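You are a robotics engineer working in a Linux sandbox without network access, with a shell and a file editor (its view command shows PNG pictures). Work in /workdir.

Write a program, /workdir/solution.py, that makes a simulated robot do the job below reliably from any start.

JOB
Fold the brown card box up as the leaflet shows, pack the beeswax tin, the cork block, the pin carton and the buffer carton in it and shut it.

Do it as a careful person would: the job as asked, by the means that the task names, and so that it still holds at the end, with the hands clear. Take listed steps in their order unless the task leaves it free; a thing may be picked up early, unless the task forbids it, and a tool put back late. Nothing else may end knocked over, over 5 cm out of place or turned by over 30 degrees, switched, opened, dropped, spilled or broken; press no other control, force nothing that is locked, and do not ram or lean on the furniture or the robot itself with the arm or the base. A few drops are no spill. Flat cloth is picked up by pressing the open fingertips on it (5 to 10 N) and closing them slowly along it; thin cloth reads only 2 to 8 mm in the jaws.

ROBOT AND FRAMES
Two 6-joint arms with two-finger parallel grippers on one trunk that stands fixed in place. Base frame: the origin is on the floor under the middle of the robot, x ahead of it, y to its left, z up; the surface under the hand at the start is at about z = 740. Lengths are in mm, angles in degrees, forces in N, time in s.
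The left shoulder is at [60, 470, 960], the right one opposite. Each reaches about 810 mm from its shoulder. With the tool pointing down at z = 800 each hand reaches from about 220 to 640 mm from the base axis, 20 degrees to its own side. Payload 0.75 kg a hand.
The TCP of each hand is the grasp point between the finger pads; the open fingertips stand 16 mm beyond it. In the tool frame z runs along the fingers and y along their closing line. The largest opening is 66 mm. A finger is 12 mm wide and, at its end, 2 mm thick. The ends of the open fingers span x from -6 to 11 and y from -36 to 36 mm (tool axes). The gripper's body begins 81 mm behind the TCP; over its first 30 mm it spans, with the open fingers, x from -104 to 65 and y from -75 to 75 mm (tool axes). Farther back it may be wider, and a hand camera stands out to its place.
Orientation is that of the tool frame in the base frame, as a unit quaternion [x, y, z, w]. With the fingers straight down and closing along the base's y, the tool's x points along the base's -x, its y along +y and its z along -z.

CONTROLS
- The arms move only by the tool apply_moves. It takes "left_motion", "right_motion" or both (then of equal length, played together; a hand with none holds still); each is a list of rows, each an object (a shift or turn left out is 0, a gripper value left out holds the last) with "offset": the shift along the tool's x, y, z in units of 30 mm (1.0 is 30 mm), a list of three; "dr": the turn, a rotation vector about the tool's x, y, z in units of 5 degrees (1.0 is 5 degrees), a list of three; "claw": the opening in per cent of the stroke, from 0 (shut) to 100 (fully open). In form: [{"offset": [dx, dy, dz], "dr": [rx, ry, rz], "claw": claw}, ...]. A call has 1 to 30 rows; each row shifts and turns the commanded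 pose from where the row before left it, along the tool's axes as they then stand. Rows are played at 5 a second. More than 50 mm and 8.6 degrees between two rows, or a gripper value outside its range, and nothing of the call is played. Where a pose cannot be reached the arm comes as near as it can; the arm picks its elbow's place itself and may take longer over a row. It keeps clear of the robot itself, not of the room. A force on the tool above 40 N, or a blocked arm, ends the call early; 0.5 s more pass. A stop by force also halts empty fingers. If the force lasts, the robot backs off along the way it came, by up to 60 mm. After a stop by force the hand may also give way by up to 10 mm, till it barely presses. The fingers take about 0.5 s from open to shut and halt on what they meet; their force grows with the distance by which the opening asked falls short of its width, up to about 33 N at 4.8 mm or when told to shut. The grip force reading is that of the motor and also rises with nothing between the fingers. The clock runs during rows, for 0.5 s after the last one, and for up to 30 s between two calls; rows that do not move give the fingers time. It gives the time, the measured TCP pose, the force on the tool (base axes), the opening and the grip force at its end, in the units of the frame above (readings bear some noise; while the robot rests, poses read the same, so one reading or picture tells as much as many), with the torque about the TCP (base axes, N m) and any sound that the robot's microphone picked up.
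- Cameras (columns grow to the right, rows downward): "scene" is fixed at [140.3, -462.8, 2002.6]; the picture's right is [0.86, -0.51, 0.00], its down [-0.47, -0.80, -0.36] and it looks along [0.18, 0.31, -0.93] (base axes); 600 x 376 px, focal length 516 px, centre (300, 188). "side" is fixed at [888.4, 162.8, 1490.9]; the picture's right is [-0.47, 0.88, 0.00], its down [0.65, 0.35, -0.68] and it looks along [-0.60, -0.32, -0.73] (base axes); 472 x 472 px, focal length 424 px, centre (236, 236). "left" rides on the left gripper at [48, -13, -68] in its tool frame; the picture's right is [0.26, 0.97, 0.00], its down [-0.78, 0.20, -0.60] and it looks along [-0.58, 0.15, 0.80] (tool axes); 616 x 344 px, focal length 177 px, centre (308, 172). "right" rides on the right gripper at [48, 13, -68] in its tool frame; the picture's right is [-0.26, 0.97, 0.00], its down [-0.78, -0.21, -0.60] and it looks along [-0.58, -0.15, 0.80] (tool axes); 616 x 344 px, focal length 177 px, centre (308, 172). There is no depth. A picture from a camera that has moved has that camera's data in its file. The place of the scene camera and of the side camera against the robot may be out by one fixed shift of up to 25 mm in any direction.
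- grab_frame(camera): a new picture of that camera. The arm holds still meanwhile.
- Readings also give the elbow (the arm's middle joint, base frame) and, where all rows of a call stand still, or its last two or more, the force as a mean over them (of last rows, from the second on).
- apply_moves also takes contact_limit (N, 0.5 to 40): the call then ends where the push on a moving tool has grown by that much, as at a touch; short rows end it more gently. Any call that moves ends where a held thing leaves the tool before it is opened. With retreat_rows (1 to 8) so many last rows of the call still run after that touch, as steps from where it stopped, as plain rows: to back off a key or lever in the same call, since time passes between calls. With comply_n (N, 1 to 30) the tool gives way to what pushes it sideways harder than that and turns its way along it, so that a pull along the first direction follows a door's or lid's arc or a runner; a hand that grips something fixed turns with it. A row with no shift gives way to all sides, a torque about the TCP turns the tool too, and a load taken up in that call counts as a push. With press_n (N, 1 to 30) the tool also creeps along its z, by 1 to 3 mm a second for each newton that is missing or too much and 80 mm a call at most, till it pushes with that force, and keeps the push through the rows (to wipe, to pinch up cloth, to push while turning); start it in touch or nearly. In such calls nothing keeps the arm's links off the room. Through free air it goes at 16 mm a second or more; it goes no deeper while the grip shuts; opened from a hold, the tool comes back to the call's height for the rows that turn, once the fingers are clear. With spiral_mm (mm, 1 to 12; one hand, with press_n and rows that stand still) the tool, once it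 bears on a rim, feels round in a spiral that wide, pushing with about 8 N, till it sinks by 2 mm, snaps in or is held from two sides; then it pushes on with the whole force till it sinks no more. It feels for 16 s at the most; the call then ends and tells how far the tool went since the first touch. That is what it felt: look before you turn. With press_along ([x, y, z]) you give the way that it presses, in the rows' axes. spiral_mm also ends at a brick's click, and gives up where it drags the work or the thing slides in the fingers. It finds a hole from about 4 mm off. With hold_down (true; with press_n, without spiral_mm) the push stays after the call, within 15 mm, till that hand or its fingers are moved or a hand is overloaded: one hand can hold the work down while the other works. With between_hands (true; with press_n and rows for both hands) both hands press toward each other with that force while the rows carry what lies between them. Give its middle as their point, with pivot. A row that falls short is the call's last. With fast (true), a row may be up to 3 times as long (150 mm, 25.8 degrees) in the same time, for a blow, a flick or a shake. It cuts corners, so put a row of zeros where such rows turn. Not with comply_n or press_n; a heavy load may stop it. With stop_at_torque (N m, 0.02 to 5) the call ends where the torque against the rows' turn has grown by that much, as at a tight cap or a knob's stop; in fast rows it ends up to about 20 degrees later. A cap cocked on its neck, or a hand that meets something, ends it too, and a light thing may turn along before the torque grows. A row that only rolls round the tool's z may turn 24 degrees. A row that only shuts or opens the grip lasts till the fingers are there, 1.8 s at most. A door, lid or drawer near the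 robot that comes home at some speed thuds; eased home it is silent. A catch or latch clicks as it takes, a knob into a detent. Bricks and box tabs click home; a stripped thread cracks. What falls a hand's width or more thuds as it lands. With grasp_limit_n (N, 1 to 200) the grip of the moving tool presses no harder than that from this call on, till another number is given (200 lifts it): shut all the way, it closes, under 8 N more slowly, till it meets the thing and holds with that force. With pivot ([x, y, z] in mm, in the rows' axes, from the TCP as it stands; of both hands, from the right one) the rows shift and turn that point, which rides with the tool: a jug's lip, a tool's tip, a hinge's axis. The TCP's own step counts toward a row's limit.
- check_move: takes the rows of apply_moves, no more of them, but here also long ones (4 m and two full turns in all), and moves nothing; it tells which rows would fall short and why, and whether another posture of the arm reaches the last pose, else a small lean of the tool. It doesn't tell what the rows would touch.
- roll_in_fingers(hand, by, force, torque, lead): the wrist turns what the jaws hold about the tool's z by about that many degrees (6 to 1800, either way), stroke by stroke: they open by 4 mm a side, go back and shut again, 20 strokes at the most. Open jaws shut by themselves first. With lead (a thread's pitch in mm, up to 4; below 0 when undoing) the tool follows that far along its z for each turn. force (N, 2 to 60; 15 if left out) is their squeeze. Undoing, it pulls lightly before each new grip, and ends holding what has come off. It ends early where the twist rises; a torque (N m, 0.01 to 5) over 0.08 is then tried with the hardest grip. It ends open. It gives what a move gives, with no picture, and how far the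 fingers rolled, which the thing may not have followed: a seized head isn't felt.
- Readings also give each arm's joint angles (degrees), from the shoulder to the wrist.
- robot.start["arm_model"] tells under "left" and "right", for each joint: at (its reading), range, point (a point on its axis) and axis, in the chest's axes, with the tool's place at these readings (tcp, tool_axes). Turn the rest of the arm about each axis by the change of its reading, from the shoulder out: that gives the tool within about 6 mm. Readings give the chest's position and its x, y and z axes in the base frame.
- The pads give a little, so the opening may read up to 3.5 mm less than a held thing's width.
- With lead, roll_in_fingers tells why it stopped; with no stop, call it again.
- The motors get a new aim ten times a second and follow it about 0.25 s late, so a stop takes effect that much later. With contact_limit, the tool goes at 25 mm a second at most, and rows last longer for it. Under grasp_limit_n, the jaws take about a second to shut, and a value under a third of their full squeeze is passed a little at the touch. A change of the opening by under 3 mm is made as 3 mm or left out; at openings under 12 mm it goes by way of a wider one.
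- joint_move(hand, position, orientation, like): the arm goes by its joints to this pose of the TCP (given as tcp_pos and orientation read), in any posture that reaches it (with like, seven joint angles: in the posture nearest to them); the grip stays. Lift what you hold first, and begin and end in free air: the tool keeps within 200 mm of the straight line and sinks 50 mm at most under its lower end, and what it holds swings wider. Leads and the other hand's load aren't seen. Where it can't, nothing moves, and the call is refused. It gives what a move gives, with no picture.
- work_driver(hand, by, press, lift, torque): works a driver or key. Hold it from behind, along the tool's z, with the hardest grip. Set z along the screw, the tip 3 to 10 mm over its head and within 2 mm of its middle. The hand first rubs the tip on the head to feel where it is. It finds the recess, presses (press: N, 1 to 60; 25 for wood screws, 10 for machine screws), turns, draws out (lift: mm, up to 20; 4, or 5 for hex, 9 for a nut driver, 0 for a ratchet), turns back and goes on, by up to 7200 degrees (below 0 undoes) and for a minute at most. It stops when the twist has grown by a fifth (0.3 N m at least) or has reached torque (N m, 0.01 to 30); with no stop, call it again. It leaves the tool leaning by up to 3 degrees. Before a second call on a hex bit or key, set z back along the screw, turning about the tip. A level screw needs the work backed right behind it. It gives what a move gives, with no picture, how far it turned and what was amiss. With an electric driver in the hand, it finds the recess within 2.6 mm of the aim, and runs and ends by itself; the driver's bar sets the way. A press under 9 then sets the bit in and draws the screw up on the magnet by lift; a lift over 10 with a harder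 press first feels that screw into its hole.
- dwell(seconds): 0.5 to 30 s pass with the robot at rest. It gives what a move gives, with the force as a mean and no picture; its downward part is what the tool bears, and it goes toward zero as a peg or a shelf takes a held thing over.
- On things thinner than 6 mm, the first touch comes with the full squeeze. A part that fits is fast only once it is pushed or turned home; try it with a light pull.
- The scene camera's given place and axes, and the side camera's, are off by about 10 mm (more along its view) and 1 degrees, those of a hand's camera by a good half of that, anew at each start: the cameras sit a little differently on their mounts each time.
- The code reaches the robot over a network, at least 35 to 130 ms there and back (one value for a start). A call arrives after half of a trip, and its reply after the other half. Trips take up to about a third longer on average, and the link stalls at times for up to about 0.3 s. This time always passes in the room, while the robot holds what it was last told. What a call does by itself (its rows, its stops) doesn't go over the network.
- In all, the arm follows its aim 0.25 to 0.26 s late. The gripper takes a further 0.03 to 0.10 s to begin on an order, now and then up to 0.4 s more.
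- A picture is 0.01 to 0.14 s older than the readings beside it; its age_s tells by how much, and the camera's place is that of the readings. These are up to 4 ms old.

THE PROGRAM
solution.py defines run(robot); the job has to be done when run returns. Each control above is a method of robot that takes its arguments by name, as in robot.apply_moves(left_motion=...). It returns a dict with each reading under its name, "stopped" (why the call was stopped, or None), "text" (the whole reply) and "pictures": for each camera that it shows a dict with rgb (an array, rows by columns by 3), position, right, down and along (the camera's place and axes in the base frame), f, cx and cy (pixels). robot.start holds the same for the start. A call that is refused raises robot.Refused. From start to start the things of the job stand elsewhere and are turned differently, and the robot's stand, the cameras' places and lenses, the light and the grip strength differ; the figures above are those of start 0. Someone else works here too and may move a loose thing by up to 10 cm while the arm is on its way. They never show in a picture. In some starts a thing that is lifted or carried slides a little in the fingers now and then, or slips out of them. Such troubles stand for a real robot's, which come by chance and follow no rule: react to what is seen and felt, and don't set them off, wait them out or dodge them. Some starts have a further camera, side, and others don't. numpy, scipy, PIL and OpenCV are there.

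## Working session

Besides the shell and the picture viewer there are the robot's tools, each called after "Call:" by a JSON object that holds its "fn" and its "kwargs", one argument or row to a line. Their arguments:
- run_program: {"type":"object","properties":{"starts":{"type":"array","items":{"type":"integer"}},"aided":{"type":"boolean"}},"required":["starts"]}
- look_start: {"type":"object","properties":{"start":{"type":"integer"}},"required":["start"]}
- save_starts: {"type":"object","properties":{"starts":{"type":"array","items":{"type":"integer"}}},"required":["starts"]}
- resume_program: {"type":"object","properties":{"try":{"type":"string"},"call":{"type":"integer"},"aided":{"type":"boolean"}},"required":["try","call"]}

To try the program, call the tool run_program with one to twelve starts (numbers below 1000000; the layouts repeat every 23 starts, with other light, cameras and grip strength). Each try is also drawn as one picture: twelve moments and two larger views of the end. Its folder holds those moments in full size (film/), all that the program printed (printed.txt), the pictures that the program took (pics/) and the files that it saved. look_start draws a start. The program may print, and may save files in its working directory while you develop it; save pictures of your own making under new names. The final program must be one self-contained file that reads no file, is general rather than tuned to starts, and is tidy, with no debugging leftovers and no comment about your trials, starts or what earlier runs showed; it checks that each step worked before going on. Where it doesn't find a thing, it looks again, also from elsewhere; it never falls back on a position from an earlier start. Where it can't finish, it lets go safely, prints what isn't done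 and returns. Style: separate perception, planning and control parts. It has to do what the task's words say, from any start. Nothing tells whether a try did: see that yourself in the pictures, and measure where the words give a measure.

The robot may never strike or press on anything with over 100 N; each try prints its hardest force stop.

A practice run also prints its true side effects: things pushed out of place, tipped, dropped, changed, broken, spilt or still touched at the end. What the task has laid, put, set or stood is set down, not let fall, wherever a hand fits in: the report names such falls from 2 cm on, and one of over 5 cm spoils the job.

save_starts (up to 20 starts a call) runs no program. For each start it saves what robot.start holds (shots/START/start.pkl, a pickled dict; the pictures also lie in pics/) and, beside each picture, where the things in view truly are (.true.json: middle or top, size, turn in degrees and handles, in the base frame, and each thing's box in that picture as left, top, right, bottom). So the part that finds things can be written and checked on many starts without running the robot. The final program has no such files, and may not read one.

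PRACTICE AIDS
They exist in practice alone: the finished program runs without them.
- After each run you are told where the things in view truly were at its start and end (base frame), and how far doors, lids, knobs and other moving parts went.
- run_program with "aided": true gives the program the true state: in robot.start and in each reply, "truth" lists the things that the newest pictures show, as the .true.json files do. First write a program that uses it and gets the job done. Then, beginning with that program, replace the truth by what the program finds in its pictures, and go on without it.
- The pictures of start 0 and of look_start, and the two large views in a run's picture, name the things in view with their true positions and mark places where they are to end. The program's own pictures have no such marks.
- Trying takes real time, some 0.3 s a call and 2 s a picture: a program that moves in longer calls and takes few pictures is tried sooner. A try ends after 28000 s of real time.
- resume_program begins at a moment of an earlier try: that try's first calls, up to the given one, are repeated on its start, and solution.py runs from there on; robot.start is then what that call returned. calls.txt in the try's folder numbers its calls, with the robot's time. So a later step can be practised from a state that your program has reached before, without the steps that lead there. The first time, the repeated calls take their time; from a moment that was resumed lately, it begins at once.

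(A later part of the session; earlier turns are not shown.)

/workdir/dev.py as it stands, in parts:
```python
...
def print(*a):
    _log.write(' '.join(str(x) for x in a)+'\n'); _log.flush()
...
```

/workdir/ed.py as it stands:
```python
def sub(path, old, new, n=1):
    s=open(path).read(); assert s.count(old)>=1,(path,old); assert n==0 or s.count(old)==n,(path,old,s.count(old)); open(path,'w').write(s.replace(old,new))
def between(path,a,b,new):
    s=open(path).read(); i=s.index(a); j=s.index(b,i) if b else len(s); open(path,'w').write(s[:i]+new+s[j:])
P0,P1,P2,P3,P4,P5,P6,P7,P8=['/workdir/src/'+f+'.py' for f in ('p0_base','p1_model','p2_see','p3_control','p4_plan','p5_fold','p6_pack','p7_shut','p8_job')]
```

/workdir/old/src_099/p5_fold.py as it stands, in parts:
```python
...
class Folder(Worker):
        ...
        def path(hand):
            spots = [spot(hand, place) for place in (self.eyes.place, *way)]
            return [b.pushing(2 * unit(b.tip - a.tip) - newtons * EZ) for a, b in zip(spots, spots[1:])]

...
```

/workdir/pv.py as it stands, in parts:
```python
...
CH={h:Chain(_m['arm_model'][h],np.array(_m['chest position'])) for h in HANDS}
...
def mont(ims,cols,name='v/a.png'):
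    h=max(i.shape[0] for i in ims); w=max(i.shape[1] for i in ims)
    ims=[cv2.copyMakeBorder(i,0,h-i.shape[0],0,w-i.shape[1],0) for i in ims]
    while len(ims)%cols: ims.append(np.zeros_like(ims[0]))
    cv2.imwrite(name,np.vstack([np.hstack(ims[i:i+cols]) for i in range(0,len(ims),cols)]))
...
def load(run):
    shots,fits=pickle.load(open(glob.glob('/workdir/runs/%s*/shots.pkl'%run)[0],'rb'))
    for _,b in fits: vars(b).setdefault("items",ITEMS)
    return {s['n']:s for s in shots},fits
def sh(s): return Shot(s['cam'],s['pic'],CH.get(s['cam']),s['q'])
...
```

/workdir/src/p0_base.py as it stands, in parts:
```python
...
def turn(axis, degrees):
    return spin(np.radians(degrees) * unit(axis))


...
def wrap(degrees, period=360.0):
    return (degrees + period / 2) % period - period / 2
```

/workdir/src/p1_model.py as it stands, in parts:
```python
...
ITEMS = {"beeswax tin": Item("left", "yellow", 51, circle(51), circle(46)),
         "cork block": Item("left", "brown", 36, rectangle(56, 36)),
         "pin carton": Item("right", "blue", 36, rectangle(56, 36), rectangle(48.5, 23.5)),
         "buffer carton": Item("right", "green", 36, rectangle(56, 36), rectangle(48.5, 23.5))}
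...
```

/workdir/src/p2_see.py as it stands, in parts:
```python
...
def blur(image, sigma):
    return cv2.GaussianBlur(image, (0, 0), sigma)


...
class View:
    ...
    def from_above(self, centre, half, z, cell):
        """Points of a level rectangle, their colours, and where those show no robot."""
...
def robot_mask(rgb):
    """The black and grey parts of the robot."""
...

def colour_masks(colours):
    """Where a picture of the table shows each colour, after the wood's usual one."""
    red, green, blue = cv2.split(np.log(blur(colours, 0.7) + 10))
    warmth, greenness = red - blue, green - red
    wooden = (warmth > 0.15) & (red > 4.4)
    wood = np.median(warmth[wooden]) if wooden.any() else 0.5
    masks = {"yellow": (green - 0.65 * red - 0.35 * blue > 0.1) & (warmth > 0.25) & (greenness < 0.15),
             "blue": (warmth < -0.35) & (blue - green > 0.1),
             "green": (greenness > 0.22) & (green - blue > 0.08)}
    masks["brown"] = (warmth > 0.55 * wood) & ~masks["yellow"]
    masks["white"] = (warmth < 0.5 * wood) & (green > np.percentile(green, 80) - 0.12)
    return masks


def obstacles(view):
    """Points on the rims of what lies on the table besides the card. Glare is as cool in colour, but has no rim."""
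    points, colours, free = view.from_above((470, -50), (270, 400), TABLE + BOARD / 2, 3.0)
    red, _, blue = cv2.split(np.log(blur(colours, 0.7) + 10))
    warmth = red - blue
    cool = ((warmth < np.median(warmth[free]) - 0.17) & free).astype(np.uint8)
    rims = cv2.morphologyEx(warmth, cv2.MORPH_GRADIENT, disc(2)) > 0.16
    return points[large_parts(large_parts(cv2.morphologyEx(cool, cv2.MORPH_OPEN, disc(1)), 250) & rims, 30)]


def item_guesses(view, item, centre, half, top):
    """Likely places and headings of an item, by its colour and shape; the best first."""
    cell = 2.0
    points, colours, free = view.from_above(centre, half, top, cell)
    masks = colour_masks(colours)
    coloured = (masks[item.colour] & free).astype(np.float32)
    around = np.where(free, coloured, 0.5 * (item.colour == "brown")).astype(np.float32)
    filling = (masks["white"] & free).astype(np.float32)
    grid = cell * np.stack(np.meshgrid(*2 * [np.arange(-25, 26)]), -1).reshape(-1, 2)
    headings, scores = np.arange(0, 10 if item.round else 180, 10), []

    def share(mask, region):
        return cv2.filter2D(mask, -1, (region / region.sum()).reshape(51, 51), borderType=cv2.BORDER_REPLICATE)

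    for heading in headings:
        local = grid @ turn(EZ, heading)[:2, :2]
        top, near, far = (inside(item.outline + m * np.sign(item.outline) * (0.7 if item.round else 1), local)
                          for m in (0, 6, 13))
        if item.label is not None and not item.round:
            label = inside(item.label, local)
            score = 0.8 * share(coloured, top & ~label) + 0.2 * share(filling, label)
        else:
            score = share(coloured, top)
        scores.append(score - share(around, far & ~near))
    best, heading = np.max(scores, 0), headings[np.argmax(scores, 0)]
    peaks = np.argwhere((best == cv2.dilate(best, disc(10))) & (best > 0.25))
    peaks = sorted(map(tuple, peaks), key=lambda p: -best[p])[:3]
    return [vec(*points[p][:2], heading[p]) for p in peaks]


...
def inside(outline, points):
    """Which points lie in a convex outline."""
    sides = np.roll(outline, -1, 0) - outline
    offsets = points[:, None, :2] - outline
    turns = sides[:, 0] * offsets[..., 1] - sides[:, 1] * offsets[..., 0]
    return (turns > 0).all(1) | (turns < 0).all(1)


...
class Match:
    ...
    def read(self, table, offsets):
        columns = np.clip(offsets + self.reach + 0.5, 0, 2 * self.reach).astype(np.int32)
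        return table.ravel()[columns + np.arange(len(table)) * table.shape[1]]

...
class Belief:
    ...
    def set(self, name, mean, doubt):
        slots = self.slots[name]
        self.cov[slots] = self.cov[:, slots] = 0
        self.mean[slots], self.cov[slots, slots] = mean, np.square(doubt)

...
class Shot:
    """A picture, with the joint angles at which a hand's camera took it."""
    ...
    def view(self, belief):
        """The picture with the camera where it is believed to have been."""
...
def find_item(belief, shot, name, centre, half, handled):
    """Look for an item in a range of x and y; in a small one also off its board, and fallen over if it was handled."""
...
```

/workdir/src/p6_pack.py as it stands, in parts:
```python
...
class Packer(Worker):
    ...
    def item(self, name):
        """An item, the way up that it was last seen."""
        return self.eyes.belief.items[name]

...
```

```bash
cd /workdir; awk '/^== 1 /,/^== 2 /' runs/110_start323691/log.txt | grep -v "pic \|hover\|approach" | cut -c1-170 | sed -n 51,60p; echo; awk '/^== 1 /,/^== 2 /' runs/110_start89170/log.txt | grep "slide:12[58]\|FIT" | cut -c1-170 | head -11; echo; awk '/^== 2 /,/^== 3 /' runs/110_start323691/log.txt | grep -v "pic \|hover\|approach" | cut -c1-170 
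```

```text
#72 slide:128 L(11.4,92.0,3.5) e(-1.8,1.2,0.1) P(-5,1,-5) R(16.7,-92.4,2.0) e(-3.0,1.2,-0.2) P(9,6,-18)  |  
#73 slide:128 L(10.0,92.4,3.5) e(-2.1,2.0,0.1) P(-6,2,-5) R(17.5,-91.9,1.9) e(-4.1,2.0,-0.1) P(11,7,-19)  | box=336,-31,-7 
#74 slide:128 L(8.7,92.4,3.5) e(-2.5,2.3,-0.0) P(-7,0,-5) R(17.9,-91.6,1.9) e(-5.7,2.4,-0.0) P(10,8,-19)  | box=336,-30,-7 
#75 slide:128 L(8.4,92.1,3.3) e(-1.8,2.6,-0.2) P(-6,0,-6) R(18.3,-91.2,1.7) e(-7.4,2.9,-0.2) P(11,7,-20)  |  
#76 slide:128 L(8.2,92.1,3.3) e(-1.1,3.2,0.0) P(-5,-1,-5) R(18.6,-91.0,1.7) e(-9.0,2.9,0.0) P(10,7,-20)  |  
#77 slide:128 L(8.0,92.1,3.2) e(-0.4,3.7,-0.1) P(-5,-1,-6) R(18.9,-91.0,1.9) e(-10.7,3.0,0.2) P(10,7,-21)  |  
#78 slide:128 L(7.7,92.2,3.2) e(0.3,4.2,-0.0) P(-6,-1,-7) R(21.8,-90.5,1.9) e(-9.8,3.6,-0.0) P(12,7,-20)  | box=338,-30,-6 
#79 lift:33 L(10.1,85.2,90.5) e(2.7,-2.9,0.5) P(0,1,3) R(29.2,-92.2,90.2) e(-2.5,1.8,0.2) P(1,0,2)  | box=340,-32,-5 
  FIT 119 0.69 272 base (341,-36,-5) off(0.7,-3.7,0.4)  
#83 calibrate:218 L(-9.6,115.6,73.0) e(0.4,1.0,-2.0) P(-1,0,-0) R(8.3,-112.9,73.7) e(-0.4,1.8,-1.3) P(0,0,-1)  |  

#14 slide:125 L(-5.5,91.2,3.4) e(-4.9,3.2,0.4) P(10,-4,-18) R(-1.2,-91.9,3.2) e(-0.6,-3.9,0.2) P(0,10,-20)  |  
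#15 slide:125 L(-5.2,91.1,3.8) e(0.3,-0.1,0.4) P(-4,1,-4) R(-1.4,-92.0,3.5) e(-0.3,-0.1,0.3) P(0,-1,-3)  |  
#16 slide:128 L(-10.8,88.3,3.8) e(-0.3,0.8,0.1) P(-6,-2,-3) R(2.3,-95.7,3.7) e(-2.2,-0.4,0.2) P(3,-3,-3)  | box=352,9,-27 
#17 slide:128 L(-15.8,81.8,3.8) e(-0.2,-0.6,0.0) P(-6,-2,-4) R(9.6,-101.6,3.7) e(-1.2,-1.3,0.1) P(2,-3,-1)  | box=351,3,-24 
#18 slide:128 L(-21.9,76.3,3.8) e(-1.2,-0.5,-0.0) P(-6,0,-4) R(15.1,-106.7,3.6) e(-2.0,-2.0,-0.1) P(3,-3,-2)  | box=348,-1,-21 
#19 slide:128 L(-26.4,70.0,3.9) e(-0.6,-1.1,0.1) P(-4,-2,-5) R(21.5,-112.0,3.7) e(-1.9,-3.0,0.0) P(1,-3,-4)  | box=347,-6,-18 
#20 slide:128 L(-31.0,63.7,3.6) e(-0.2,-1.4,-0.3) P(-5,-1,-4) R(33.3,-115.7,3.6) e(3.5,-2.5,-0.0) P(1,-3,-1)  | box=345,-10,-16 
#21 slide:128 L(-37.6,57.6,3.8) e(-1.6,-1.5,0.1) P(-4,0,-0) R(39.1,-119.3,3.7) e(2.9,-2.0,0.0) P(1,-2,-1)  | box=341,-13,-13 
#22 slide:128 L(-43.6,50.0,3.7) e(-2.6,-2.7,-0.1) P(-4,-1,-4) R(49.4,-124.6,3.6) e(6.9,-3.7,-0.0) P(0,3,-1)  | box=338,-18,-11 
#23 slide:128 L(-49.4,45.6,3.7) e(-2.7,-1.8,0.0) P(-5,-1,-2) R(55.7,-128.8,3.5) e(6.2,-3.1,-0.1) P(1,2,-0)  | box=334,-19,-10 
  FIT 96 0.64 265 base (335,-21,-10) off(1.2,-1.0,-0.8)  

== 2 fold the left side up @ 91 t=123 real=123 
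  gl 74 0.68 173 base (341,-33,-5) off(0.7,-1.2,0.0)  
#95 slide:123 L(14.2,89.6,15.7) e(-0.2,1.6,-1.3) P(1,-2,-1) R(14.7,-88.3,19.6) e(0.3,-0.3,2.6) P(0,-1,-2)  |  
#96 slide:125 L(12.1,92.0,2.4) e(-2.4,4.0,-0.6) P(5,-5,-15) R(10.1,-92.4,2.5) e(-4.3,-4.4,-0.5) P(6,11,-22)  |  
#97 slide:125 L(11.4,92.4,3.0) e(-0.6,0.4,0.6) P(-3,4,-1) R(11.1,-91.0,2.8) e(0.9,1.4,0.3) P(0,1,-6)  |  
#98 slide:128 L(9.7,92.3,3.0) e(-0.8,0.7,0.0) P(-5,2,-2) R(11.4,-90.8,2.5) e(-0.5,0.9,-0.3) P(9,8,-20)  |  
#99 slide:128 L(8.1,91.9,2.7) e(-1.4,1.1,-0.2) P(-4,1,-2) R(11.7,-90.8,2.5) e(-1.2,1.5,-0.0) P(8,6,-17)  | box=340,-31,-5 
#100 slide:128 L(7.3,91.5,2.8) e(-1.2,1.6,0.0) P(-5,1,-2) R(12.0,-90.5,2.5) e(-1.7,2.2,-0.0) P(9,5,-16)  | box=341,-31,-5 
#101 slide:128 L(6.4,90.9,2.9) e(-1.2,2.1,0.1) P(-2,0,-2) R(12.0,-90.6,2.7) e(-2.8,2.6,0.2) P(8,4,-15)  |  
#102 slide:128 L(5.1,89.6,2.7) e(-1.5,1.7,-0.1) P(-5,0,-4) R(12.1,-90.4,2.8) e(-3.5,3.1,0.1) P(8,4,-15)  |  
#103 slide:128 L(4.9,89.2,2.7) e(-0.7,2.9,0.0) P(-1,-2,-3) R(12.9,-90.3,2.6) e(-3.7,3.2,-0.1) P(8,3,-13)  |  
#104 slide:128 L(4.1,88.2,2.8) e(-0.6,2.8,0.1) P(-4,1,-4) R(13.8,-90.6,2.7) e(-3.7,3.3,0.1) P(7,2,-12)  | box=341,-32,-4 
#105 slide:128 L(1.4,85.1,3.0) e(-2.3,0.8,0.2) P(-4,1,-2) R(15.0,-90.5,2.9) e(-3.5,3.6,0.2) P(8,3,-14)  | box=342,-32,-4 
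#106 lift:33 L(4.4,82.5,92.3) e(0.6,-1.8,2.3) P(0,1,1) R(19.9,-95.3,88.8) e(1.4,-1.1,-1.2) P(1,0,2)  | box=343,-32,-4 
  FIT 120 0.69 273 base (344,-34,-4) off(0.6,-2.3,0.2)  
  gl 90 0.66 221 base (343,-34,-4) off(0.5,-2.1,0.2)  
#113 hold_down:45 R(1.9,-38.2,10.0) e(1.9,0.8,-1.0) P(0,1,-2)  |  
#114 hold_down:46 R(0.0,-38.7,2.4) e(0.0,0.3,-0.6) P(-3,-3,-18)  |  
#115 scoop:168 R(-1.1,-50.0,2.9) e(-1.1,-2.0,-0.1) P(-3,-5,-4)  | box=341,-42,-4 
#116 scoop:169 L(-0.1,118.9,16.7) e(-0.1,0.2,-1.0) P(2,-1,-1)  |  
#117 scoop:170 L(0.5,118.3,5.6) e(0.5,-0.4,-0.1) P(2,0,-9)  | box=341,-43,-4 
#118 scoop:173 L(2.6,116.9,5.7) e(2.6,-0.3,0.0) P(3,-20,-1) R(0.7,-39.1,2.3) e(0.7,-1.1,-0.7) P(-1,8,-23)  | box=344,-32,-4 
#119 scoop:177 L(3.1,115.4,15.7) e(0.5,1.7,-7.8) P(1,-15,4)  | box=344,-33,-5 LS=14 
#120 scoop:177 L(3.6,108.7,30.8) e(1.0,1.0,-3.0) P(5,-18,-5)  | LS=36 
#121 scoop:183 L(1.9,134.2,38.3) e(1.9,-1.0,-0.7) P(-4,2,2) R(0.8,-39.6,2.3) e(0.8,-0.6,-0.7) P(-4,-4,-16)  | LS=18 
#122 fold_up:191 L(2.1,112.9,20.5) e(2.1,0.9,-0.7) P(2,-2,-2)  |  
#123 fold_up:193 L(0.2,51.3,39.0) e(0.2,2.2,2.6) P(9,-12,-15)  | box=344,-34,-5 LS=142 LFE=-14 LBE=-14 
#124 fold_up:194  | box=344,-35,-5 LS=148 LFE=-34 LBE=-34 
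#125 fold_up:195 L(-0.7,90.9,46.9) e(-0.7,-0.2,-2.8) P(-3,2,3)  | LS=88 LFE=-16 LBE=-17 
#126 lift:33 L(-1.0,90.7,90.2) e(-1.0,-0.3,0.2) P(0,0,3) R(1.5,-40.2,87.8) e(1.5,-1.2,-2.2) P(0,1,3)  |  
  FIT 134 0.70 298 base (345,-37,-5) off(1.3,-1.6,0.3) LS=88(-0) LFE=-16(+0) LBE=-17(+0) 
== 3 fold the right side up @ 129 t=210 real=199 
```

```bash
cd /workdir; awk '/^== 18 /,/^== 19 /' runs/110_start136800/log.txt | cut -c1-170 | grep -v " pic \|hover\|lift:" | sed 's/base ([^)]*) off([^)]*)//; s/ P([^)]*)//'; awk '/^== 15 /,/^== 16 /' runs/110_start362843/log.txt | cut -c1-170 | grep -v " pic \|hover\|lift:\|pinch\|drag\|approach" | sed 's/base ([^)]*) off([^)]*)//; s/ P([^)]*)//' | head -24
```

```text
== 18 pack the buffer carton @ 371 t=1068 real=911 
#372 locate:250 R(-18.1,-268.7,220.6) e(-1.2,0.1,0.6)  |  
  fit 5 0.65 11   buffer 0.65/11 (-13.2,-3.5,-3.0,0.0)
#374 close_in:100 R(143.5,-296.3,42.3) e(1.0,-0.1,-2.8)  |  
  fit 9 0.66 22   buffer 0.66/22 (-14.5,0.1,-0.5,-0.6)
#376 pick_up:114 R(146.6,-283.8,14.9) e(0.2,-0.9,0.5)  |  
#377 take_hold:55 R(148.0,-282.8,15.0) e(1.6,0.1,0.6) w34.7  | buffer=508,-306,758/y64 
#378 carry:125 R(146.9,-283.3,51.5) e(0.5,-0.4,0.5) w34.7  | buffer=507,-306,794/y65/t1 
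#379 carry:125 R(-9.5,-61.7,51.9) e(0.5,-2.7,0.9) w34.7  | buffer=350,-87,794/y90 
#380 carry:125 R(-10.9,-61.0,39.8) e(-0.9,-2.0,-1.2) w34.7  | buffer=349,-86,782/y90 
  fit 76 0.60 221   buffer 0.62/23 (-13.5,2.8,0.0,-1.7)
#382 carry:125 R(-11.5,-60.2,10.0) e(-0.7,-0.3,-1.5) w34.7  | buffer=347,-86,752/y90/t1 
#383 let_go:65 R(-10.4,-58.7,42.2) e(0.4,1.3,0.7) w41.8  | box=357,-22,1 beeswax=358,42,752/y-51 pin=394,-32,752/y90 buffer=346,-86,752/y90 
#384 put_in:161 R(-9.9,-57.8,78.7) e(0.9,2.1,-0.3)  |  
  fit 107 0.65 273   buffer 0.73/30 (-13.5,-0.5,-0.4,1.0)
  FIT 133 0.73 277  LBE=88(+1) RBE=88(+0) BW=44(+2) FLAP=61(-1) LW=98(+0) RW=99(+0) 
#390 locate:250 R(-57.0,-60.2,169.5) e(0.8,-0.4,-0.5)  |  
  fit 8 0.67 20   buffer 0.67/20 (-12.5,-0.0,-0.5,-1.0)
#392 close_in:100 R(-11.8,-74.1,65.4) e(-0.3,-0.4,0.3)  |  
  fit 11 0.68 26   buffer 0.68/26 (-13.7,0.2,-0.6,-0.6)
#394 pick_up:114 R(-11.6,-63.0,8.8) e(0.9,0.4,0.3) w46.3  |  
#395 take_hold:55 R(-11.3,-61.9,8.6) e(1.1,1.5,0.2) w34.7  | buffer=348,-86,753/y90/t1 
#396 carry:125 R(-13.1,-63.8,64.2) e(-0.7,-0.4,-1.3) w34.7  | buffer=346,-87,808/y90 
#397 carry:125 R(-10.0,-59.5,50.2) e(-0.0,0.5,-0.8) w34.7  | buffer=349,-83,794/y91/t1 
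#398 carry:125 R(-11.4,-60.6,38.5) e(-1.4,-0.6,-2.5) w34.7  | buffer=348,-84,782/y91/t1 
  fit 74 0.61 208   buffer 0.70/32 (-13.8,1.2,-0.9,-0.8)
#400 carry:125 R(-11.4,-61.4,8.4) e(-0.6,-1.2,-0.8) w34.7  | buffer=347,-85,752/y91/t1 
#401 let_go:65 R(-10.0,-59.2,41.6) e(0.8,1.0,2.3) w41.8  | buffer=347,-85,752/y91 
#402 put_in:161 R(-11.9,-60.8,80.2) e(-1.2,-0.6,1.2)  |  
  fit 84 0.63 221   buffer 0.69/23 (-14.1,1.7,-0.5,-0.1)
  FIT 131 0.72 278  LBE=87(+0) RBE=88(+0) BW=43(+2) FLAP=61(-1) LW=98(+0) RW=99(+1) 
== 19 shut the lid @ 407 t=1130 real=963 
== 15 pack the beeswax tin @ 315 t=954 real=865 
  gl 149 0.68 353  LBE=88(-0) RBE=88(+1) BW=42(+1) FLAP=62(+0) LW=97(+0) RW=101(+1) 
#321 take_hold:55 L(-21.6,107.1,28.2) e(-1.4,0.5,0.2) w2.1 R(-20.8,-107.1,25.5) e(-0.7,-0.7,-2.5) P(-1,-1,-1) w2.1  | box=277,-42,5 
#323 let_go:65 L(43.3,101.6,99.3) e(-0.9,0.4,1.3) w25.9 R(42.2,-111.0,99.4) e(-0.5,0.8,1.4) P(0,-1,2) w26.2  | box=342,-41,5 
  FIT 133 0.72 285  LBE=89(+1) RBE=88(+1) BW=42(+0) FLAP=61(-1) LW=96(-0) RW=102(+3) 
#327 locate:250 L(11.0,334.5,222.2) e(1.0,-0.3,2.2)  |  
#329 locate:250 L(-49.6,210.8,219.1) e(-0.4,2.1,-0.9)  |  
  fit 4 0.59 10   beeswax 0.59/10 (7.9,-1.7,47.0,-0.2)
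#331 close_in:100 L(-4.4,229.7,44.0) e(-1.2,-0.6,-0.9)  | beeswax=339,196,758/y133 
#333 locate:250 L(-39.0,231.2,171.2) e(0.7,0.8,1.2)  |  
  fit 4 0.61 11   beeswax 0.61/11 (6.4,-2.0,46.0,-0.0)
#335 close_in:100 L(19.0,246.1,45.7) e(-0.4,-1.7,0.6)  |  
  fit 6 0.77 13   beeswax 0.77/13 (7.0,-4.7,46.0,-0.3)
#337 pick_up:114 L(30.3,240.1,13.8) e(-0.1,-1.8,-0.9)  | cork=386,242,758/y141 
#338 take_hold:55 L(31.8,239.6,13.6) e(1.4,-2.3,-1.0) w49.4  | beeswax=348,202,758/y134 
#339 carry:125 L(32.2,241.6,49.7) e(1.8,-0.3,-1.3) w49.4  | beeswax=348,204,794/y134 
#340 carry:125 L(6.1,82.3,66.6) e(3.0,22.3,15.6) w49.4  | beeswax=340,47,811/y61/t1 
#341 carry:125 L(6.1,62.3,47.4) e(3.0,2.3,-3.6) w49.4  | beeswax=341,27,792/y61/t1 
#342 carry:125 L(2.4,62.2,38.2) e(-0.7,2.2,-2.8) w49.4  | beeswax=338,27,783/y61 
  fit 93 0.60 275   beeswax 0.78/22 (3.9,-5.8,33.1,-0.6)
#344 carry:125 L(2.6,59.2,8.0) e(-0.4,-0.3,0.2) w49.4  | beeswax=339,24,753/y60/t1 
#345 let_go:65 L(3.1,58.4,41.0) e(0.1,-1.0,3.2) w57.3  | beeswax=339,24,752/y60 
#346 put_in:161 L(3.2,60.0,80.8) e(0.2,0.6,1.8)  |  
  fit 112 0.68 266   beeswax 0.64/20 (4.4,-5.4,33.7,-0.4)
```

```bash
cd /workdir; cat pv.py | head -40; python3 - <<'E'
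import glob,pickle,numpy as np,sys,cv2
sys.path.insert(0,'src')
from p8_job import *
rows={}
for d in sorted(glob.glob('runs/*_start*')):
    st=d.split('start')[1]
    P=sorted(glob.glob(d+'/pics/*.png'))
    if len(P)<60 : continue
    for h in HANDS:
        Q=[p for p in P if p.endswith(h+'.png')]
        im=cv2.imread(Q[min(5,len(Q)-1)])[...,::-1].astype(np.float32)[:200]
        free=~robot_mask(im.astype(np.uint8))
        m=np.median(im[free],0)
        r,g,b=np.log(m+10)
        rows[st,h]=(m[0],r-b,g-r,(im[free][:,0]>252).mean())
A=np.array(list(rows.values())); K=list(rows)
print(len(A)); np.set_printoptions(precision=2,suppress=True)
print(np.percentile(A,[0,2,10,50,90,98,100],axis=0))
for j in range(4): print(j,K[A[:,j].argmin()],K[A[:,j].argmax()])
E
```

```text
"""offline perception helpers"""
import sys,glob,pickle,time
sys.path.insert(0,'/workdir/src')
from p2_see import *
np.set_printoptions(precision=1,suppress=True,linewidth=200)
TN={n:'brown card box '+n.replace(' wing',' lid wing').replace('flap','lid flap') for n in CREASES}
def truebox(T):
    b=T['brown card box']; ang={n:T.get(TN[n],{}).get('now',0.) for n in CREASES}
    if b['tilt']>20:
        t=T['brown card box back wall']; y=-unit(vec(*t['axis'][:2],0)); x=np.cross(y,EZ)
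        return Box(vec(*t['pivot'][:2],740)-61.5*x,np.degrees(np.arctan2(x[1],x[0])),ang,'lid')
    return Box(vec(*b['centre'][:2],740),b['yaw']+90,ang)
def tippose(p):
    h=p['cam']; R=Rotation.from_quat(p['reading'][h+'_orientation']).as_matrix(); return np.array(p['reading'][h+'_tcp_pos'])+16*R[:,2],R
def draw(match,txt='',sc=1):
    ims=[]
    for view,edges in match.scenes:
        im=cv2.resize(view.rgb[...,::-1],None,fx=sc,fy=sc,interpolation=cv2.INTER_CUBIC)
        px=view.project(edges.points); ch=((px>-2)&(px<view.size+2)).all(1)&(view.local(edges.points)[:,2]>25); ch[0]=True
        _,_,_,st,seen=profiles(view,edges,4); e=edges.take(ch)
        for p,a,s,ok,c in zip(e.points,e.along,st[:,3:5].max(1),seen[:,4],e.kinds):
            if ok: cv2.line(im,*[tuple(int(x) for x in (view.project(p+k*a*.25)+.5)*sc*16-8) for k in(1,-1)],[(255,0,0),(0,130,0),(255,255,0)][c] if s>0.4 else (0,0,255) if c<2 else (255,0,255),1,cv2.LINE_AA,4)
        cv2.putText(im,txt,(3,14),0,0.45,(0,0,0),3); cv2.putText(im,txt,(3,14),0,0.45,(255,255,255),1); ims.append(im)
    return ims
_m=pickle.load(open('/workdir/shots/0/start.pkl','rb'))
CH={h:Chain(_m['arm_model'][h],np.array(_m['chest position'])) for h in HANDS}
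def mkshot(p):
    h=p['cam']
    if h not in HANDS: return Shot(h,p['pic'])
    tip,R=tippose(p); return Shot(h,p['pic'],CH[h],CH[h].inverse(tip,R,np.radians(np.array(p['reading'][h+'_joint angles'])[JOINTS]))[0])
def mont(ims,cols,name='v/a.png'):
    h=max(i.shape[0] for i in ims); w=max(i.shape[1] for i in ims)
    ims=[cv2.copyMakeBorder(i,0,h-i.shape[0],0,w-i.shape[1],0) for i in ims]
    while len(ims)%cols: ims.append(np.zeros_like(ims[0]))
    cv2.imwrite(name,np.vstack([np.hstack(ims[i:i+cols]) for i in range(0,len(ims),cols)]))
import json
def shot(s):
    S=pickle.load(open('shots/%d/start.pkl'%s,'rb')); T={}
    for f in glob.glob('shots/%d/pics/*.true.json'%s):
        j=json.load(open(f)); j=j if isinstance(j,list) else j.get('things',j)
164
[[152.     0.18  -0.25   0.  ]
 [176.52   0.25  -0.19   0.  ]
 [187.     0.29  -0.17   0.  ]
 [211.5    0.37  -0.13   0.02]
 [235.     0.45  -0.09   0.35]
 [250.96   0.48  -0.07   0.45]
 [254.     0.56  -0.03   0.59]]
0 ('50', 'left') ('63', 'left')
1 ('87502', 'right') ('54', 'left')
2 ('23003', 'right') ('87502', 'right')
3 ('0', 'left') ('63', 'left')
```

```bash
cd /workdir; sed -n 40,80p pv.py; nproc; cat > t34.py <<'E'
import sys,glob,pickle,re
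sys.path.insert(0,'src')
from pv import *
from multiprocessing import Pool
CASTS={'none':(1,1,1),'cool':(.92,1,1.09),'warm':(1.08,1,.92),'green':(.97,1.05,.97),'magenta':(1.03,.95,1.03),'dark':(.72,.72,.72),'bright':(1.22,1.22,1.22),'brightcool':(1.12,1.2,1.3)}
def job(d):
    shots,fits=pickle.load(open(d+'/shots.pkl','rb')); L=open(d+'/log.txt').read().split('\n'); out=[]
    byn={s['n']:s for s in shots}; name=None
    for i,l in enumerate(L):
        m=re.match(r'== \d+ pack the (.*) @',l)
        if m: name=m[1]; first=True
        if name and ' spot:' in l and 'locate' in L[i-1] and L[i+1].startswith('  fit') and first:
            first=False
            n=int(l.split()[0][1:]); s=byn[n]; prior=[b for k,b in fits if k<n][-1]; post=[b for k,b in fits if k==n][0]
            res=[]
            for cast,g in CASTS.items():
                pic=dict(s['pic']); pic['rgb']=np.clip(pic['rgb']*np.array(g),0,255).astype(np.uint8)
                sh_=Shot(s['cam'],pic,CH[s['cam']],s['q'])
                fit=find_item(prior,sh_,name,vec(420,290*SIGN[s['cam']]),(190,260),False)
                res.append('-' if fit is None else 'k' if np.linalg.norm(fit.belief[name][:2]-post[name][:2])<5 else 'X')
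            out.append((d[5:],name,''.join(res)))
    return out
if __name__=='__main__':
    R=sum(Pool(4).map(job,sorted(glob.glob('runs/110_*')+glob.glob('runs/105_*'))),[])
    print(list(CASTS),len(R))
    for r in R:
        if set(r[2])!={'k'}: print(*r)
E
OMP_NUM_THREADS=1 timeout 550 python3 t34.py
```

```text
        j=json.load(open(f)); j=j if isinstance(j,list) else j.get('things',j)
        for t in j: T[t['name']]=t
    return S,T
def load(run):
    shots,fits=pickle.load(open(glob.glob('/workdir/runs/%s*/shots.pkl'%run)[0],'rb'))
    for _,b in fits: vars(b).setdefault("items",ITEMS)
    return {s['n']:s for s in shots},fits
def sh(s): return Shot(s['cam'],s['pic'],CH.get(s['cam']),s['q'])
def matchof(b,shots,things,reach=4): return Match([s.scene(b,things) for s in shots],reach)
2
['none', 'cool', 'warm', 'green', 'magenta', 'dark', 'bright', 'brightcool'] 84
105_start105380 beeswax tin kkkk-kk-
105_start56593 pin carton k-kkkkkk
105_start630400 beeswax tin k-kk-k--
105_start87502 beeswax tin kkkk-k--
105_start87502 pin carton kXkkkkk-
105_start878517 beeswax tin kkkk-kkk
105_start878517 pin carton kkk-kkkk
110_start227448 beeswax tin kkkk-k--
110_start362843 beeswax tin kkkk-k--
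110_start488175 beeswax tin kkkkkkk-
110_start595196 beeswax tin k-kX-k--
110_start981229 beeswax tin kkkkkkk-
110_start981229 cork block kkkkkk-k
```

```bash
cd /workdir; cat > t35.py <<'E'
import sys,glob,pickle,re
sys.path.insert(0,'src')
from pv import *
def cases(pats):
    for d in sorted(sum((glob.glob('runs/%s_*'%p) for p in pats),[])):
        try: shots,fits=pickle.load(open(d+'/shots.pkl','rb'))
        except Exception: continue
        L=open(d+'/log.txt').read().split('\n'); byn={s['n']:s for s in shots}; name=None
        for i,l in enumerate(L[:-1]):
            m=re.match(r'== \d+ pack the (.*) @',l)
            if m: name=m[1]; first=True
            if name and ' spot:' in l and 'locate' in L[i-1] and L[i+1].startswith('  fit') and first:
                first=False; n=int(l.split()[0][1:])
                P=[b for k,b in fits if k<n]
                if not P: continue
                prior=P[-1]; post=[b for k,b in fits if k==n][0]
                for b in (prior,post): vars(b).setdefault('items',ITEMS)
                yield d[5:],name,byn[n],prior,post
if __name__=='__main__':
    C={}
    for c in cases(['0[89]?','1??']): C[c[0].split('start')[1],c[1]]=c
    pickle.dump(list(C.values()),open('cases.pkl','wb')); print(len(C))
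    np.set_printoptions(precision=2,suppress=True)
    F={}
    for d,name,s,prior,post in C.values():
        v=sh(s).view(post); p=post[name]
        pts,col,free=v.from_above((420,290*SIGN[s['cam']]),(190,260),p[3],2.0)
        r,g,b=cv2.split(np.log(blur(col,0.7)+10))
        loc=(pts[...,:2].reshape(-1,2)-p[:2])@turn(EZ,p[2])[:2,:2]; it=ITEMS[name]
        m=inside(it.outline*0.92,loc)
        if it.label is not None and not it.round: m&=~inside(it.label*1.12,loc)
        m=m.reshape(r.shape); w=free&(r-b>0.15)&(r>4.4)
        f=lambda m:[np.median(x[m]) for x in (np.exp(r)-10,r-b,g-r,g-.65*r-.35*b,b-g)]
        F.setdefault(name,[]).append(f(m)+f(w))
    for k,v in F.items():
        v=np.array(v); print(k,len(v),'  red warmth greenness yellow b-g | wood | diff'); print(np.percentile(np.c_[v,(v[:,:5]-v[:,5:])[:,1:]],[0,10,50,90,100],axis=0))
E
python3 t35.py
```

```text
168
beeswax tin 42   red warmth greenness yellow b-g | wood | diff
[[215.36   0.34  -0.07   0.12  -0.77 195.88   0.3   -0.2   -0.03  -0.32   0.     0.1    0.13  -0.47]
 [225.13   0.39  -0.04   0.14  -0.68 213.99   0.34  -0.18  -0.02  -0.29   0.05   0.11   0.14  -0.41]
 [249.45   0.56  -0.01   0.19  -0.56 237.66   0.39  -0.15  -0.01  -0.25   0.19   0.13   0.2   -0.32]
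 [252.79   0.71   0.     0.21  -0.39 253.63   0.49  -0.12   0.01  -0.21   0.26   0.15   0.23  -0.17]
 [253.88   0.81   0.01   0.24  -0.34 254.4    0.52  -0.11   0.02  -0.19   0.35   0.16   0.25  -0.14]]
cork block 42   red warmth greenness yellow b-g | wood | diff
[[206.61   0.33  -0.19  -0.02  -0.35 213.59   0.32  -0.2   -0.03  -0.32   0.    -0.03   0.    -0.08]
 [214.28   0.36  -0.18  -0.01  -0.32 216.87   0.33  -0.19  -0.02  -0.29   0.01  -0.01   0.01  -0.03]
 [226.94   0.43  -0.15  -0.    -0.28 232.25   0.4   -0.15  -0.02  -0.24   0.02   0.01   0.02  -0.03]
 [253.72   0.51  -0.12   0.02  -0.24 253.46   0.48  -0.13   0.01  -0.21   0.04   0.01   0.02  -0.02]
 [254.35   0.53  -0.09   0.03  -0.2  254.3    0.52  -0.09   0.02  -0.19   0.11   0.02   0.02  -0.02]]
pin carton 42   red warmth greenness yellow b-g | wood | diff
[[ 87.5   -0.83   0.16   0.04   0.06 215.7    0.18  -0.18  -0.04  -0.27  -1.12   0.27   0.04   0.33]
 [ 97.15  -0.76   0.21   0.06   0.21 225.18   0.24  -0.16  -0.02  -0.25  -1.06   0.32   0.06   0.39]
 [115.85  -0.57   0.3    0.1    0.28 249.96   0.32  -0.12  -0.    -0.2   -0.91   0.43   0.1    0.48]
 [143.66  -0.42   0.42   0.17   0.33 254.37   0.4   -0.08   0.02  -0.18  -0.71   0.53   0.17   0.53]
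 [159.86  -0.33   0.47   0.21   0.37 254.57   0.44  -0.04   0.04  -0.13  -0.63   0.56   0.22   0.57]]
buffer carton 42   red warmth greenness yellow b-g | wood | diff
[[ 62.52  -0.48   0.22   0.19  -0.38 204.57   0.18  -0.18  -0.04  -0.27  -0.67   0.32   0.2   -0.13]
 [ 94.26  -0.28   0.29   0.26  -0.32 223.31   0.23  -0.15  -0.02  -0.25  -0.61   0.4    0.26  -0.11]
 [116.12  -0.18   0.44   0.38  -0.26 250.85   0.32  -0.12  -0.    -0.2   -0.5    0.55   0.38  -0.07]
 [149.38  -0.08   0.58   0.48  -0.2  254.33   0.4   -0.06   0.02  -0.16  -0.38   0.71   0.49   0.01]
 [162.35  -0.03   0.72   0.55  -0.14 254.51   0.42  -0.02   0.05  -0.13  -0.31   0.77   0.54   0.06]]
```

```bash
cd /workdir; cat > t36.py <<'E'
import sys,pickle
sys.path.insert(0,'src')
from pv import *
np.set_printoptions(precision=2,suppress=True)
C=pickle.load(open('cases.pkl','rb')); F={}; ims=[]
for d,name,s,prior,post in C:
    v=sh(s).view(post); p=post[name]
    pts,col,free=v.from_above((420,290*SIGN[s['cam']]),(190,260),p[3],2.0)
    logs=np.log(blur(col,0.7)+10); warmth=logs[...,0]-logs[...,2]
    wooden=free&(warmth>np.percentile(warmth[free],75)-0.15); wood=np.median(logs[wooden],0)
    r,g,b=cv2.split(logs-wood)
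    loc=(pts[...,:2].reshape(-1,2)-p[:2])@turn(EZ,p[2])[:2,:2]; it=ITEMS[name]
    f=lambda m:[wood[0]-wood[2]]+[np.median(x[m.reshape(r.shape)]) for x in (r-b,g-r,g-.65*r-.35*b,b-g,g,(r-b)/(wood[0]-wood[2]))]
    m=inside(it.outline*0.92,loc)
    if it.label is not None and not it.round:
        F.setdefault('label',[]).append(f(inside(it.label*.8,loc))); m&=~inside(it.label*1.12,loc)
    F.setdefault(name,[]).append(f(m))
    if name=='cork block':
        F.setdefault('board',[]).append(f(inside(it.outline+12*np.sign(it.outline),loc)&~inside(it.outline+6*np.sign(it.outline),loc)))
    if d.endswith(('87502','630400','595196')) and name in('beeswax tin','pin carton'): ims.append(s['pic']['rgb'][...,::-1])
for k,v in F.items():
    print(k,len(v),'wood | warmth greenness yellow b-g light relwarm'); print(np.percentile(np.array(v),[0,10,50,90,100],axis=0))
mont(ims,2)
E
python3 t36.py
```

```text
beeswax tin 42 wood | warmth greenness yellow b-g light relwarm
[[ 0.33 -0.03  0.1   0.14 -0.46  0.12 -0.06]
 [ 0.36 -0.01  0.12  0.15 -0.41  0.14 -0.02]
 [ 0.42  0.16  0.14  0.19 -0.31  0.18  0.35]
 [ 0.49  0.25  0.15  0.23 -0.15  0.21  0.64]
 [ 0.52  0.34  0.17  0.25 -0.12  0.23  0.91]]
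cork block 42 wood | warmth greenness yellow b-g light relwarm
[[ 0.33 -0.02  0.    0.01 -0.05 -0.06 -0.04]
 [ 0.36 -0.01  0.01  0.01 -0.03 -0.04 -0.01]
 [ 0.42  0.01  0.01  0.01 -0.02  0.    0.02]
 [ 0.51  0.02  0.02  0.02 -0.01  0.02  0.05]
 [ 0.52  0.05  0.02  0.02 -0.    0.03  0.12]]
board 42 wood | warmth greenness yellow b-g light relwarm
[[ 0.33 -0.53  0.11 -0.01  0.23 -0.57 -1.49]
 [ 0.36 -0.52  0.17  0.03  0.24 -0.3  -1.38]
 [ 0.42 -0.48  0.2   0.03  0.28 -0.2  -1.14]
 [ 0.51 -0.41  0.23  0.05  0.3  -0.15 -0.95]
 [ 0.52 -0.35  0.23  0.05  0.3  -0.12 -0.86]]
label 84 wood | warmth greenness yellow b-g light relwarm
[[ 0.16 -0.48  0.   -0.06  0.12  0.   -1.81]
 [ 0.22 -0.39  0.08 -0.03  0.17  0.06 -1.09]
 [ 0.33 -0.34  0.13  0.02  0.2   0.12 -1.  ]
 [ 0.4  -0.25  0.16  0.03  0.24  0.15 -0.96]
 [ 0.48 -0.16  0.19  0.04  0.29  0.34 -0.87]]
pin carton 42 wood | warmth greenness yellow b-g light relwarm
[[ 0.16 -1.12  0.27  0.04  0.33 -0.34 -5.76]
 [ 0.23 -1.07  0.32  0.07  0.4  -0.33 -3.51]
 [ 0.34 -0.91  0.42  0.11  0.48 -0.28 -2.62]
 [ 0.4  -0.73  0.54  0.17  0.54 -0.22 -2.25]
 [ 0.48 -0.62  0.57  0.23  0.57  0.26 -1.87]]
buffer carton 42 wood | warmth greenness yellow b-g light relwarm
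[[ 0.17 -0.65  0.33  0.21 -0.12 -1.37 -3.87]
 [ 0.22 -0.62  0.41  0.27 -0.11 -0.16 -1.97]
 [ 0.33 -0.5   0.56  0.38 -0.07 -0.11 -1.5 ]
 [ 0.4  -0.4   0.71  0.5   0.02 -0.05 -1.19]
 [ 0.44 -0.35  0.76  0.54  0.06  0.04 -1.1 ]]
```

View /workdir/v/a.png

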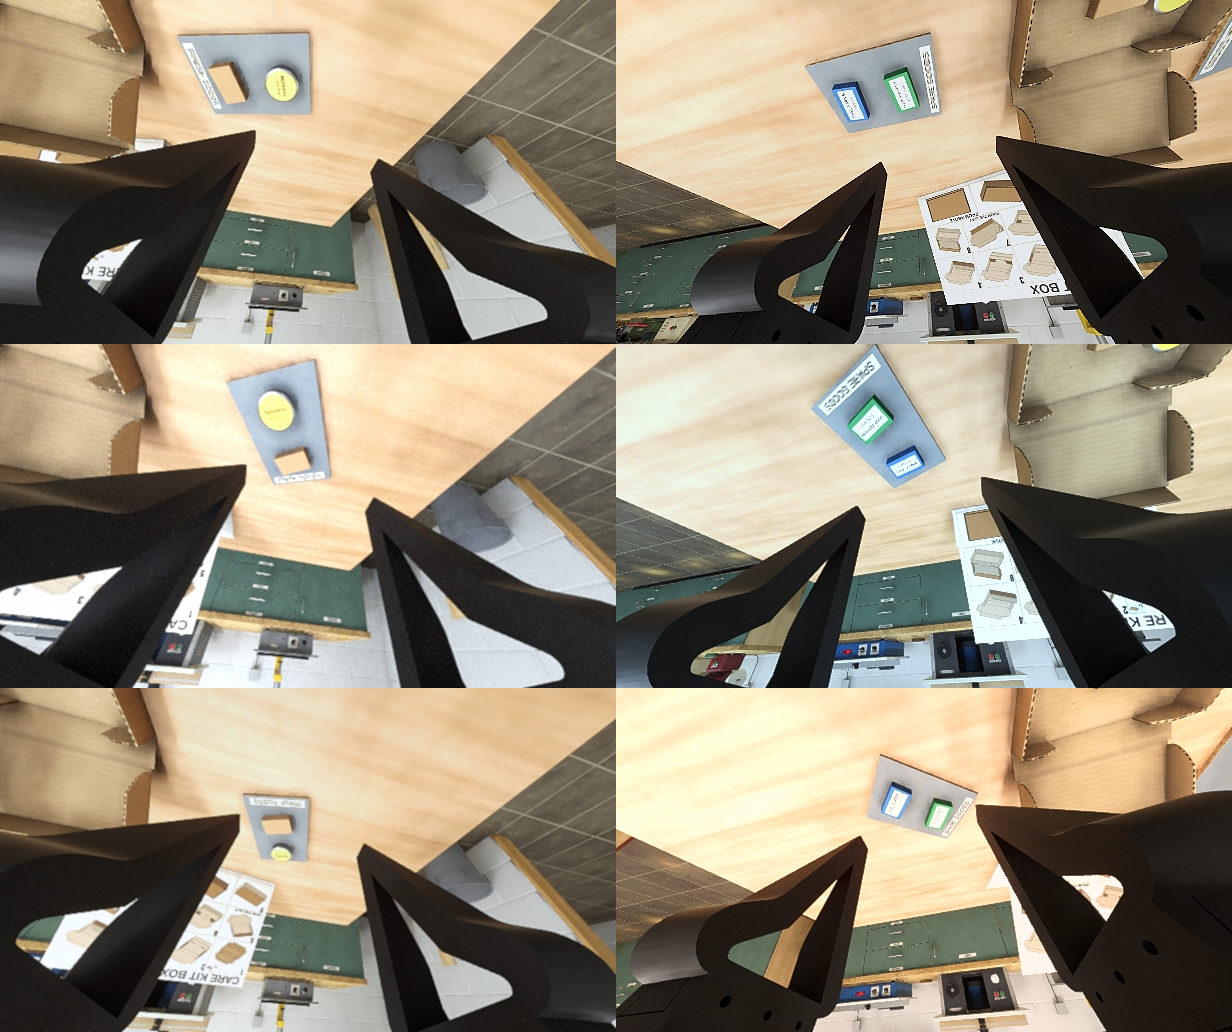

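```bash
cd /workdir; cp src/p2_see.py old_p2_see.py; python3 - <<'E'
from ed import *
between(P2,'def colour_masks(colours):','def obstacles(view):','''def colour_masks(colours, free):
    """How clearly (0 to 1) a picture of the table shows each colour. The wood in it tells the camera's cast."""
    logs = np.log(blur(colours, 0.7) + 10)
    warmth = logs[..., 0] - logs[..., 2]
    wood = np.median(logs[free & (warmth > np.percentile(warmth[free], 75) - 0.15)], 0)
    red, green, blue = cv2.split(logs - wood)
    warm = red - blue > -np.clip(0.5 * (wood[0] - wood[2]), 0.08, 0.25)
    masks = {"yellow": np.interp(green - 0.65 * red - 0.35 * blue, (0.05, 0.13), (0, 1)) * (red - blue > -0.25),
             "blue": np.interp(blue - red, (0.45, 0.7), (0, 1)) * (blue - green > 0.2),
             "green": np.interp(green - red, (0.22, 0.34), (0, 1)) * (blue - green < 0.18),
             "white": ~warm & (green > np.percentile(green[free], 80) - 0.12)}
    masks["brown"] = warm * (1 - masks["yellow"])
    return {colour: (mask * free).astype(np.float32) for colour, mask in masks.items()}


''')
sub(P2,'''    masks = colour_masks(colours)
    coloured = (masks[item.colour] & free).astype(np.float32)
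    around = np.where(free, coloured, 0.5 * (item.colour == "brown")).astype(np.float32)
    filling = (masks["white"] & free).astype(np.float32)
''','''    if not free.any():
        return []
    masks = colour_masks(colours, free)
    coloured, filling = masks[item.colour], masks["white"]
    around = np.where(free, coloured, 0.5 * (item.colour == "brown")).astype(np.float32)
''')
E
sed -n '/^def colour_masks/,/^def obstacles/p' src/p2_see.py | head -20
cat > t37.py <<'E'
import sys,glob,pickle,re,collections
sys.path.insert(0,'src')
from pv import *
import old_p2_see as O
import p2_see as N
from multiprocessing import Pool
CASTS={'none':(1,1,1),'cool':(.92,1,1.09),'warm':(1.08,1,.92),'green':(.97,1.05,.97),'magenta':(1.03,.95,1.03),'dark':(.72,.72,.72),'bright':(1.15,1.15,1.15),'brightcool':(1.06,1.12,1.2)}
def job(c):
    d,name,s,prior,post=c; res=['','']
    for cast,g in CASTS.items():
        pic=dict(s['pic']); pic['rgb']=np.clip(pic['rgb']*np.array(g),0,255).astype(np.uint8)
        v=Shot(s['cam'],pic,CH[s['cam']],s['q']).view(prior)
        for k,M in enumerate((O,N)):
            G=M.item_guesses(v,ITEMS[name],vec(420,290*SIGN[s['cam']]),(190,260),765)
            ok=G and np.linalg.norm(G[0][:2]-post[name][:2])<12 and (ITEMS[name].round or abs(wrap(G[0][2]-post[name][2],180))<21)
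            res[k]+='-' if not G else 'k' if ok else 'X'
    return d,name,*res
if __name__=='__main__':
    R=Pool(2).map(job,pickle.load(open('cases.pkl','rb')))
    print(list(CASTS),len(R))
    for k in (2,3): print({n:collections.Counter(''.join(r[k] for r in R if r[1]==n)) for n in ITEMS})
    for r in R:
        if set(r[3])!={'k'}: print(*r)
E
time OMP_NUM_THREADS=1 timeout 570 python3 t37.py
```

```text
def colour_masks(colours, free):
    """How clearly (0 to 1) a picture of the table shows each colour. The wood in it tells the camera's cast."""
    logs = np.log(blur(colours, 0.7) + 10)
    warmth = logs[..., 0] - logs[..., 2]
    wood = np.median(logs[free & (warmth > np.percentile(warmth[free], 75) - 0.15)], 0)
    red, green, blue = cv2.split(logs - wood)
    warm = red - blue > -np.clip(0.5 * (wood[0] - wood[2]), 0.08, 0.25)
    masks = {"yellow": np.interp(green - 0.65 * red - 0.35 * blue, (0.05, 0.13), (0, 1)) * (red - blue > -0.25),
             "blue": np.interp(blue - red, (0.45, 0.7), (0, 1)) * (blue - green > 0.2),
             "green": np.interp(green - red, (0.22, 0.34), (0, 1)) * (blue - green < 0.18),
             "white": ~warm & (green > np.percentile(green[free], 80) - 0.12)}
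    masks["brown"] = warm * (1 - masks["yellow"])
    return {colour: (mask * free).astype(np.float32) for colour, mask in masks.items()}


def obstacles(view):
['none', 'cool', 'warm', 'green', 'magenta', 'dark', 'bright', 'brightcool'] 168
{'beeswax tin': Counter({'k': 316, '-': 18, 'X': 2}), 'cork block': Counter({'k': 329, 'X': 7}), 'pin carton': Counter({'k': 333, 'X': 3}), 'buffer carton': Counter({'k': 336})}
{'beeswax tin': Counter({'k': 320, '-': 15, 'X': 1}), 'cork block': Counter({'k': 330, 'X': 6}), 'pin carton': Counter({'k': 332, 'X': 3, '-': 1}), 'buffer carton': Counter({'k': 336})}
085_start24 beeswax tin kkkk-kk- kkkkkk--
085_start25 beeswax tin kkkk-kkk kkkkkk-k
087_start27 beeswax tin kkkkkkkk kkkkkk--
087_start27 cork block kXkkkkkk kXkkkkXX
087_start32 beeswax tin kkkkkkkk kkkkkk-k
088_start23 beeswax tin kkkkkkkk kkkkkk-k
096_start46 cork block kXkkkkXX kXkkkkXX
096_start55 beeswax tin kkkkkkkk kkkkkk-k
105_start630400 beeswax tin k-kk-k-- kkkkkk-k
105_start87502 beeswax tin kkkk-kk- kkkkkk--
105_start878517 pin carton kkkkkkkk kkkkkkkX
110_start141940 beeswax tin kkkkkkkk kkkkkk-k
110_start227448 beeswax tin kkkk-kkk kkkkkk--
110_start362843 beeswax tin kXkk-kX- kkkkkk-k
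110_start362843 pin carton kkkkkkkk kkXkkkk-
110_start488175 pin carton kkkkkkkk kkkkkkXk
110_start595196 beeswax tin k-kk-kk- kkkkkkXk
real	2m54.063s
user	5m39.714s
sys	0m0.333s
```

```bash
cd /workdir; python3 - <<'E'
from ed import *
sub(P2,'(0.05, 0.13), (0, 1))','(0.03, 0.1), (0, 1))')
E
sed -i 's/for k,M in enumerate((O,N)):/for k,M in ((1,N),):/; s/R=Pool(2).map(job,pickle.load(open(.cases.pkl.,.rb.)))/R=Pool(2).map(job,[c for c in pickle.load(open("cases.pkl","rb")) if c[1] in ("beeswax tin","cork block")])/' t37.py; OMP_NUM_THREADS=1 timeout 570 python3 t37.py; grep -l "PRINT DROP" runs/*/log.txt | tr '\n' ' '
```

```text
['none', 'cool', 'warm', 'green', 'magenta', 'dark', 'bright', 'brightcool'] 84
{'beeswax tin': Counter(), 'cork block': Counter(), 'pin carton': Counter(), 'buffer carton': Counter()}
{'beeswax tin': Counter({'k': 331, '-': 5}), 'cork block': Counter({'k': 330, 'X': 6}), 'pin carton': Counter(), 'buffer carton': Counter()}
085_start24 beeswax tin  kkkkkk-k
087_start27 beeswax tin  kkkkkk--
087_start27 cork block  kXkkkkXX
096_start46 cork block  kXkkkkXX
105_start87502 beeswax tin  kkkkkk-k
110_start227448 beeswax tin  kkkkkk-k
runs/092_start44/log.txt runs/093_start44/log.txt runs/094_start44/log.txt runs/098_start44/log.txt 
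```

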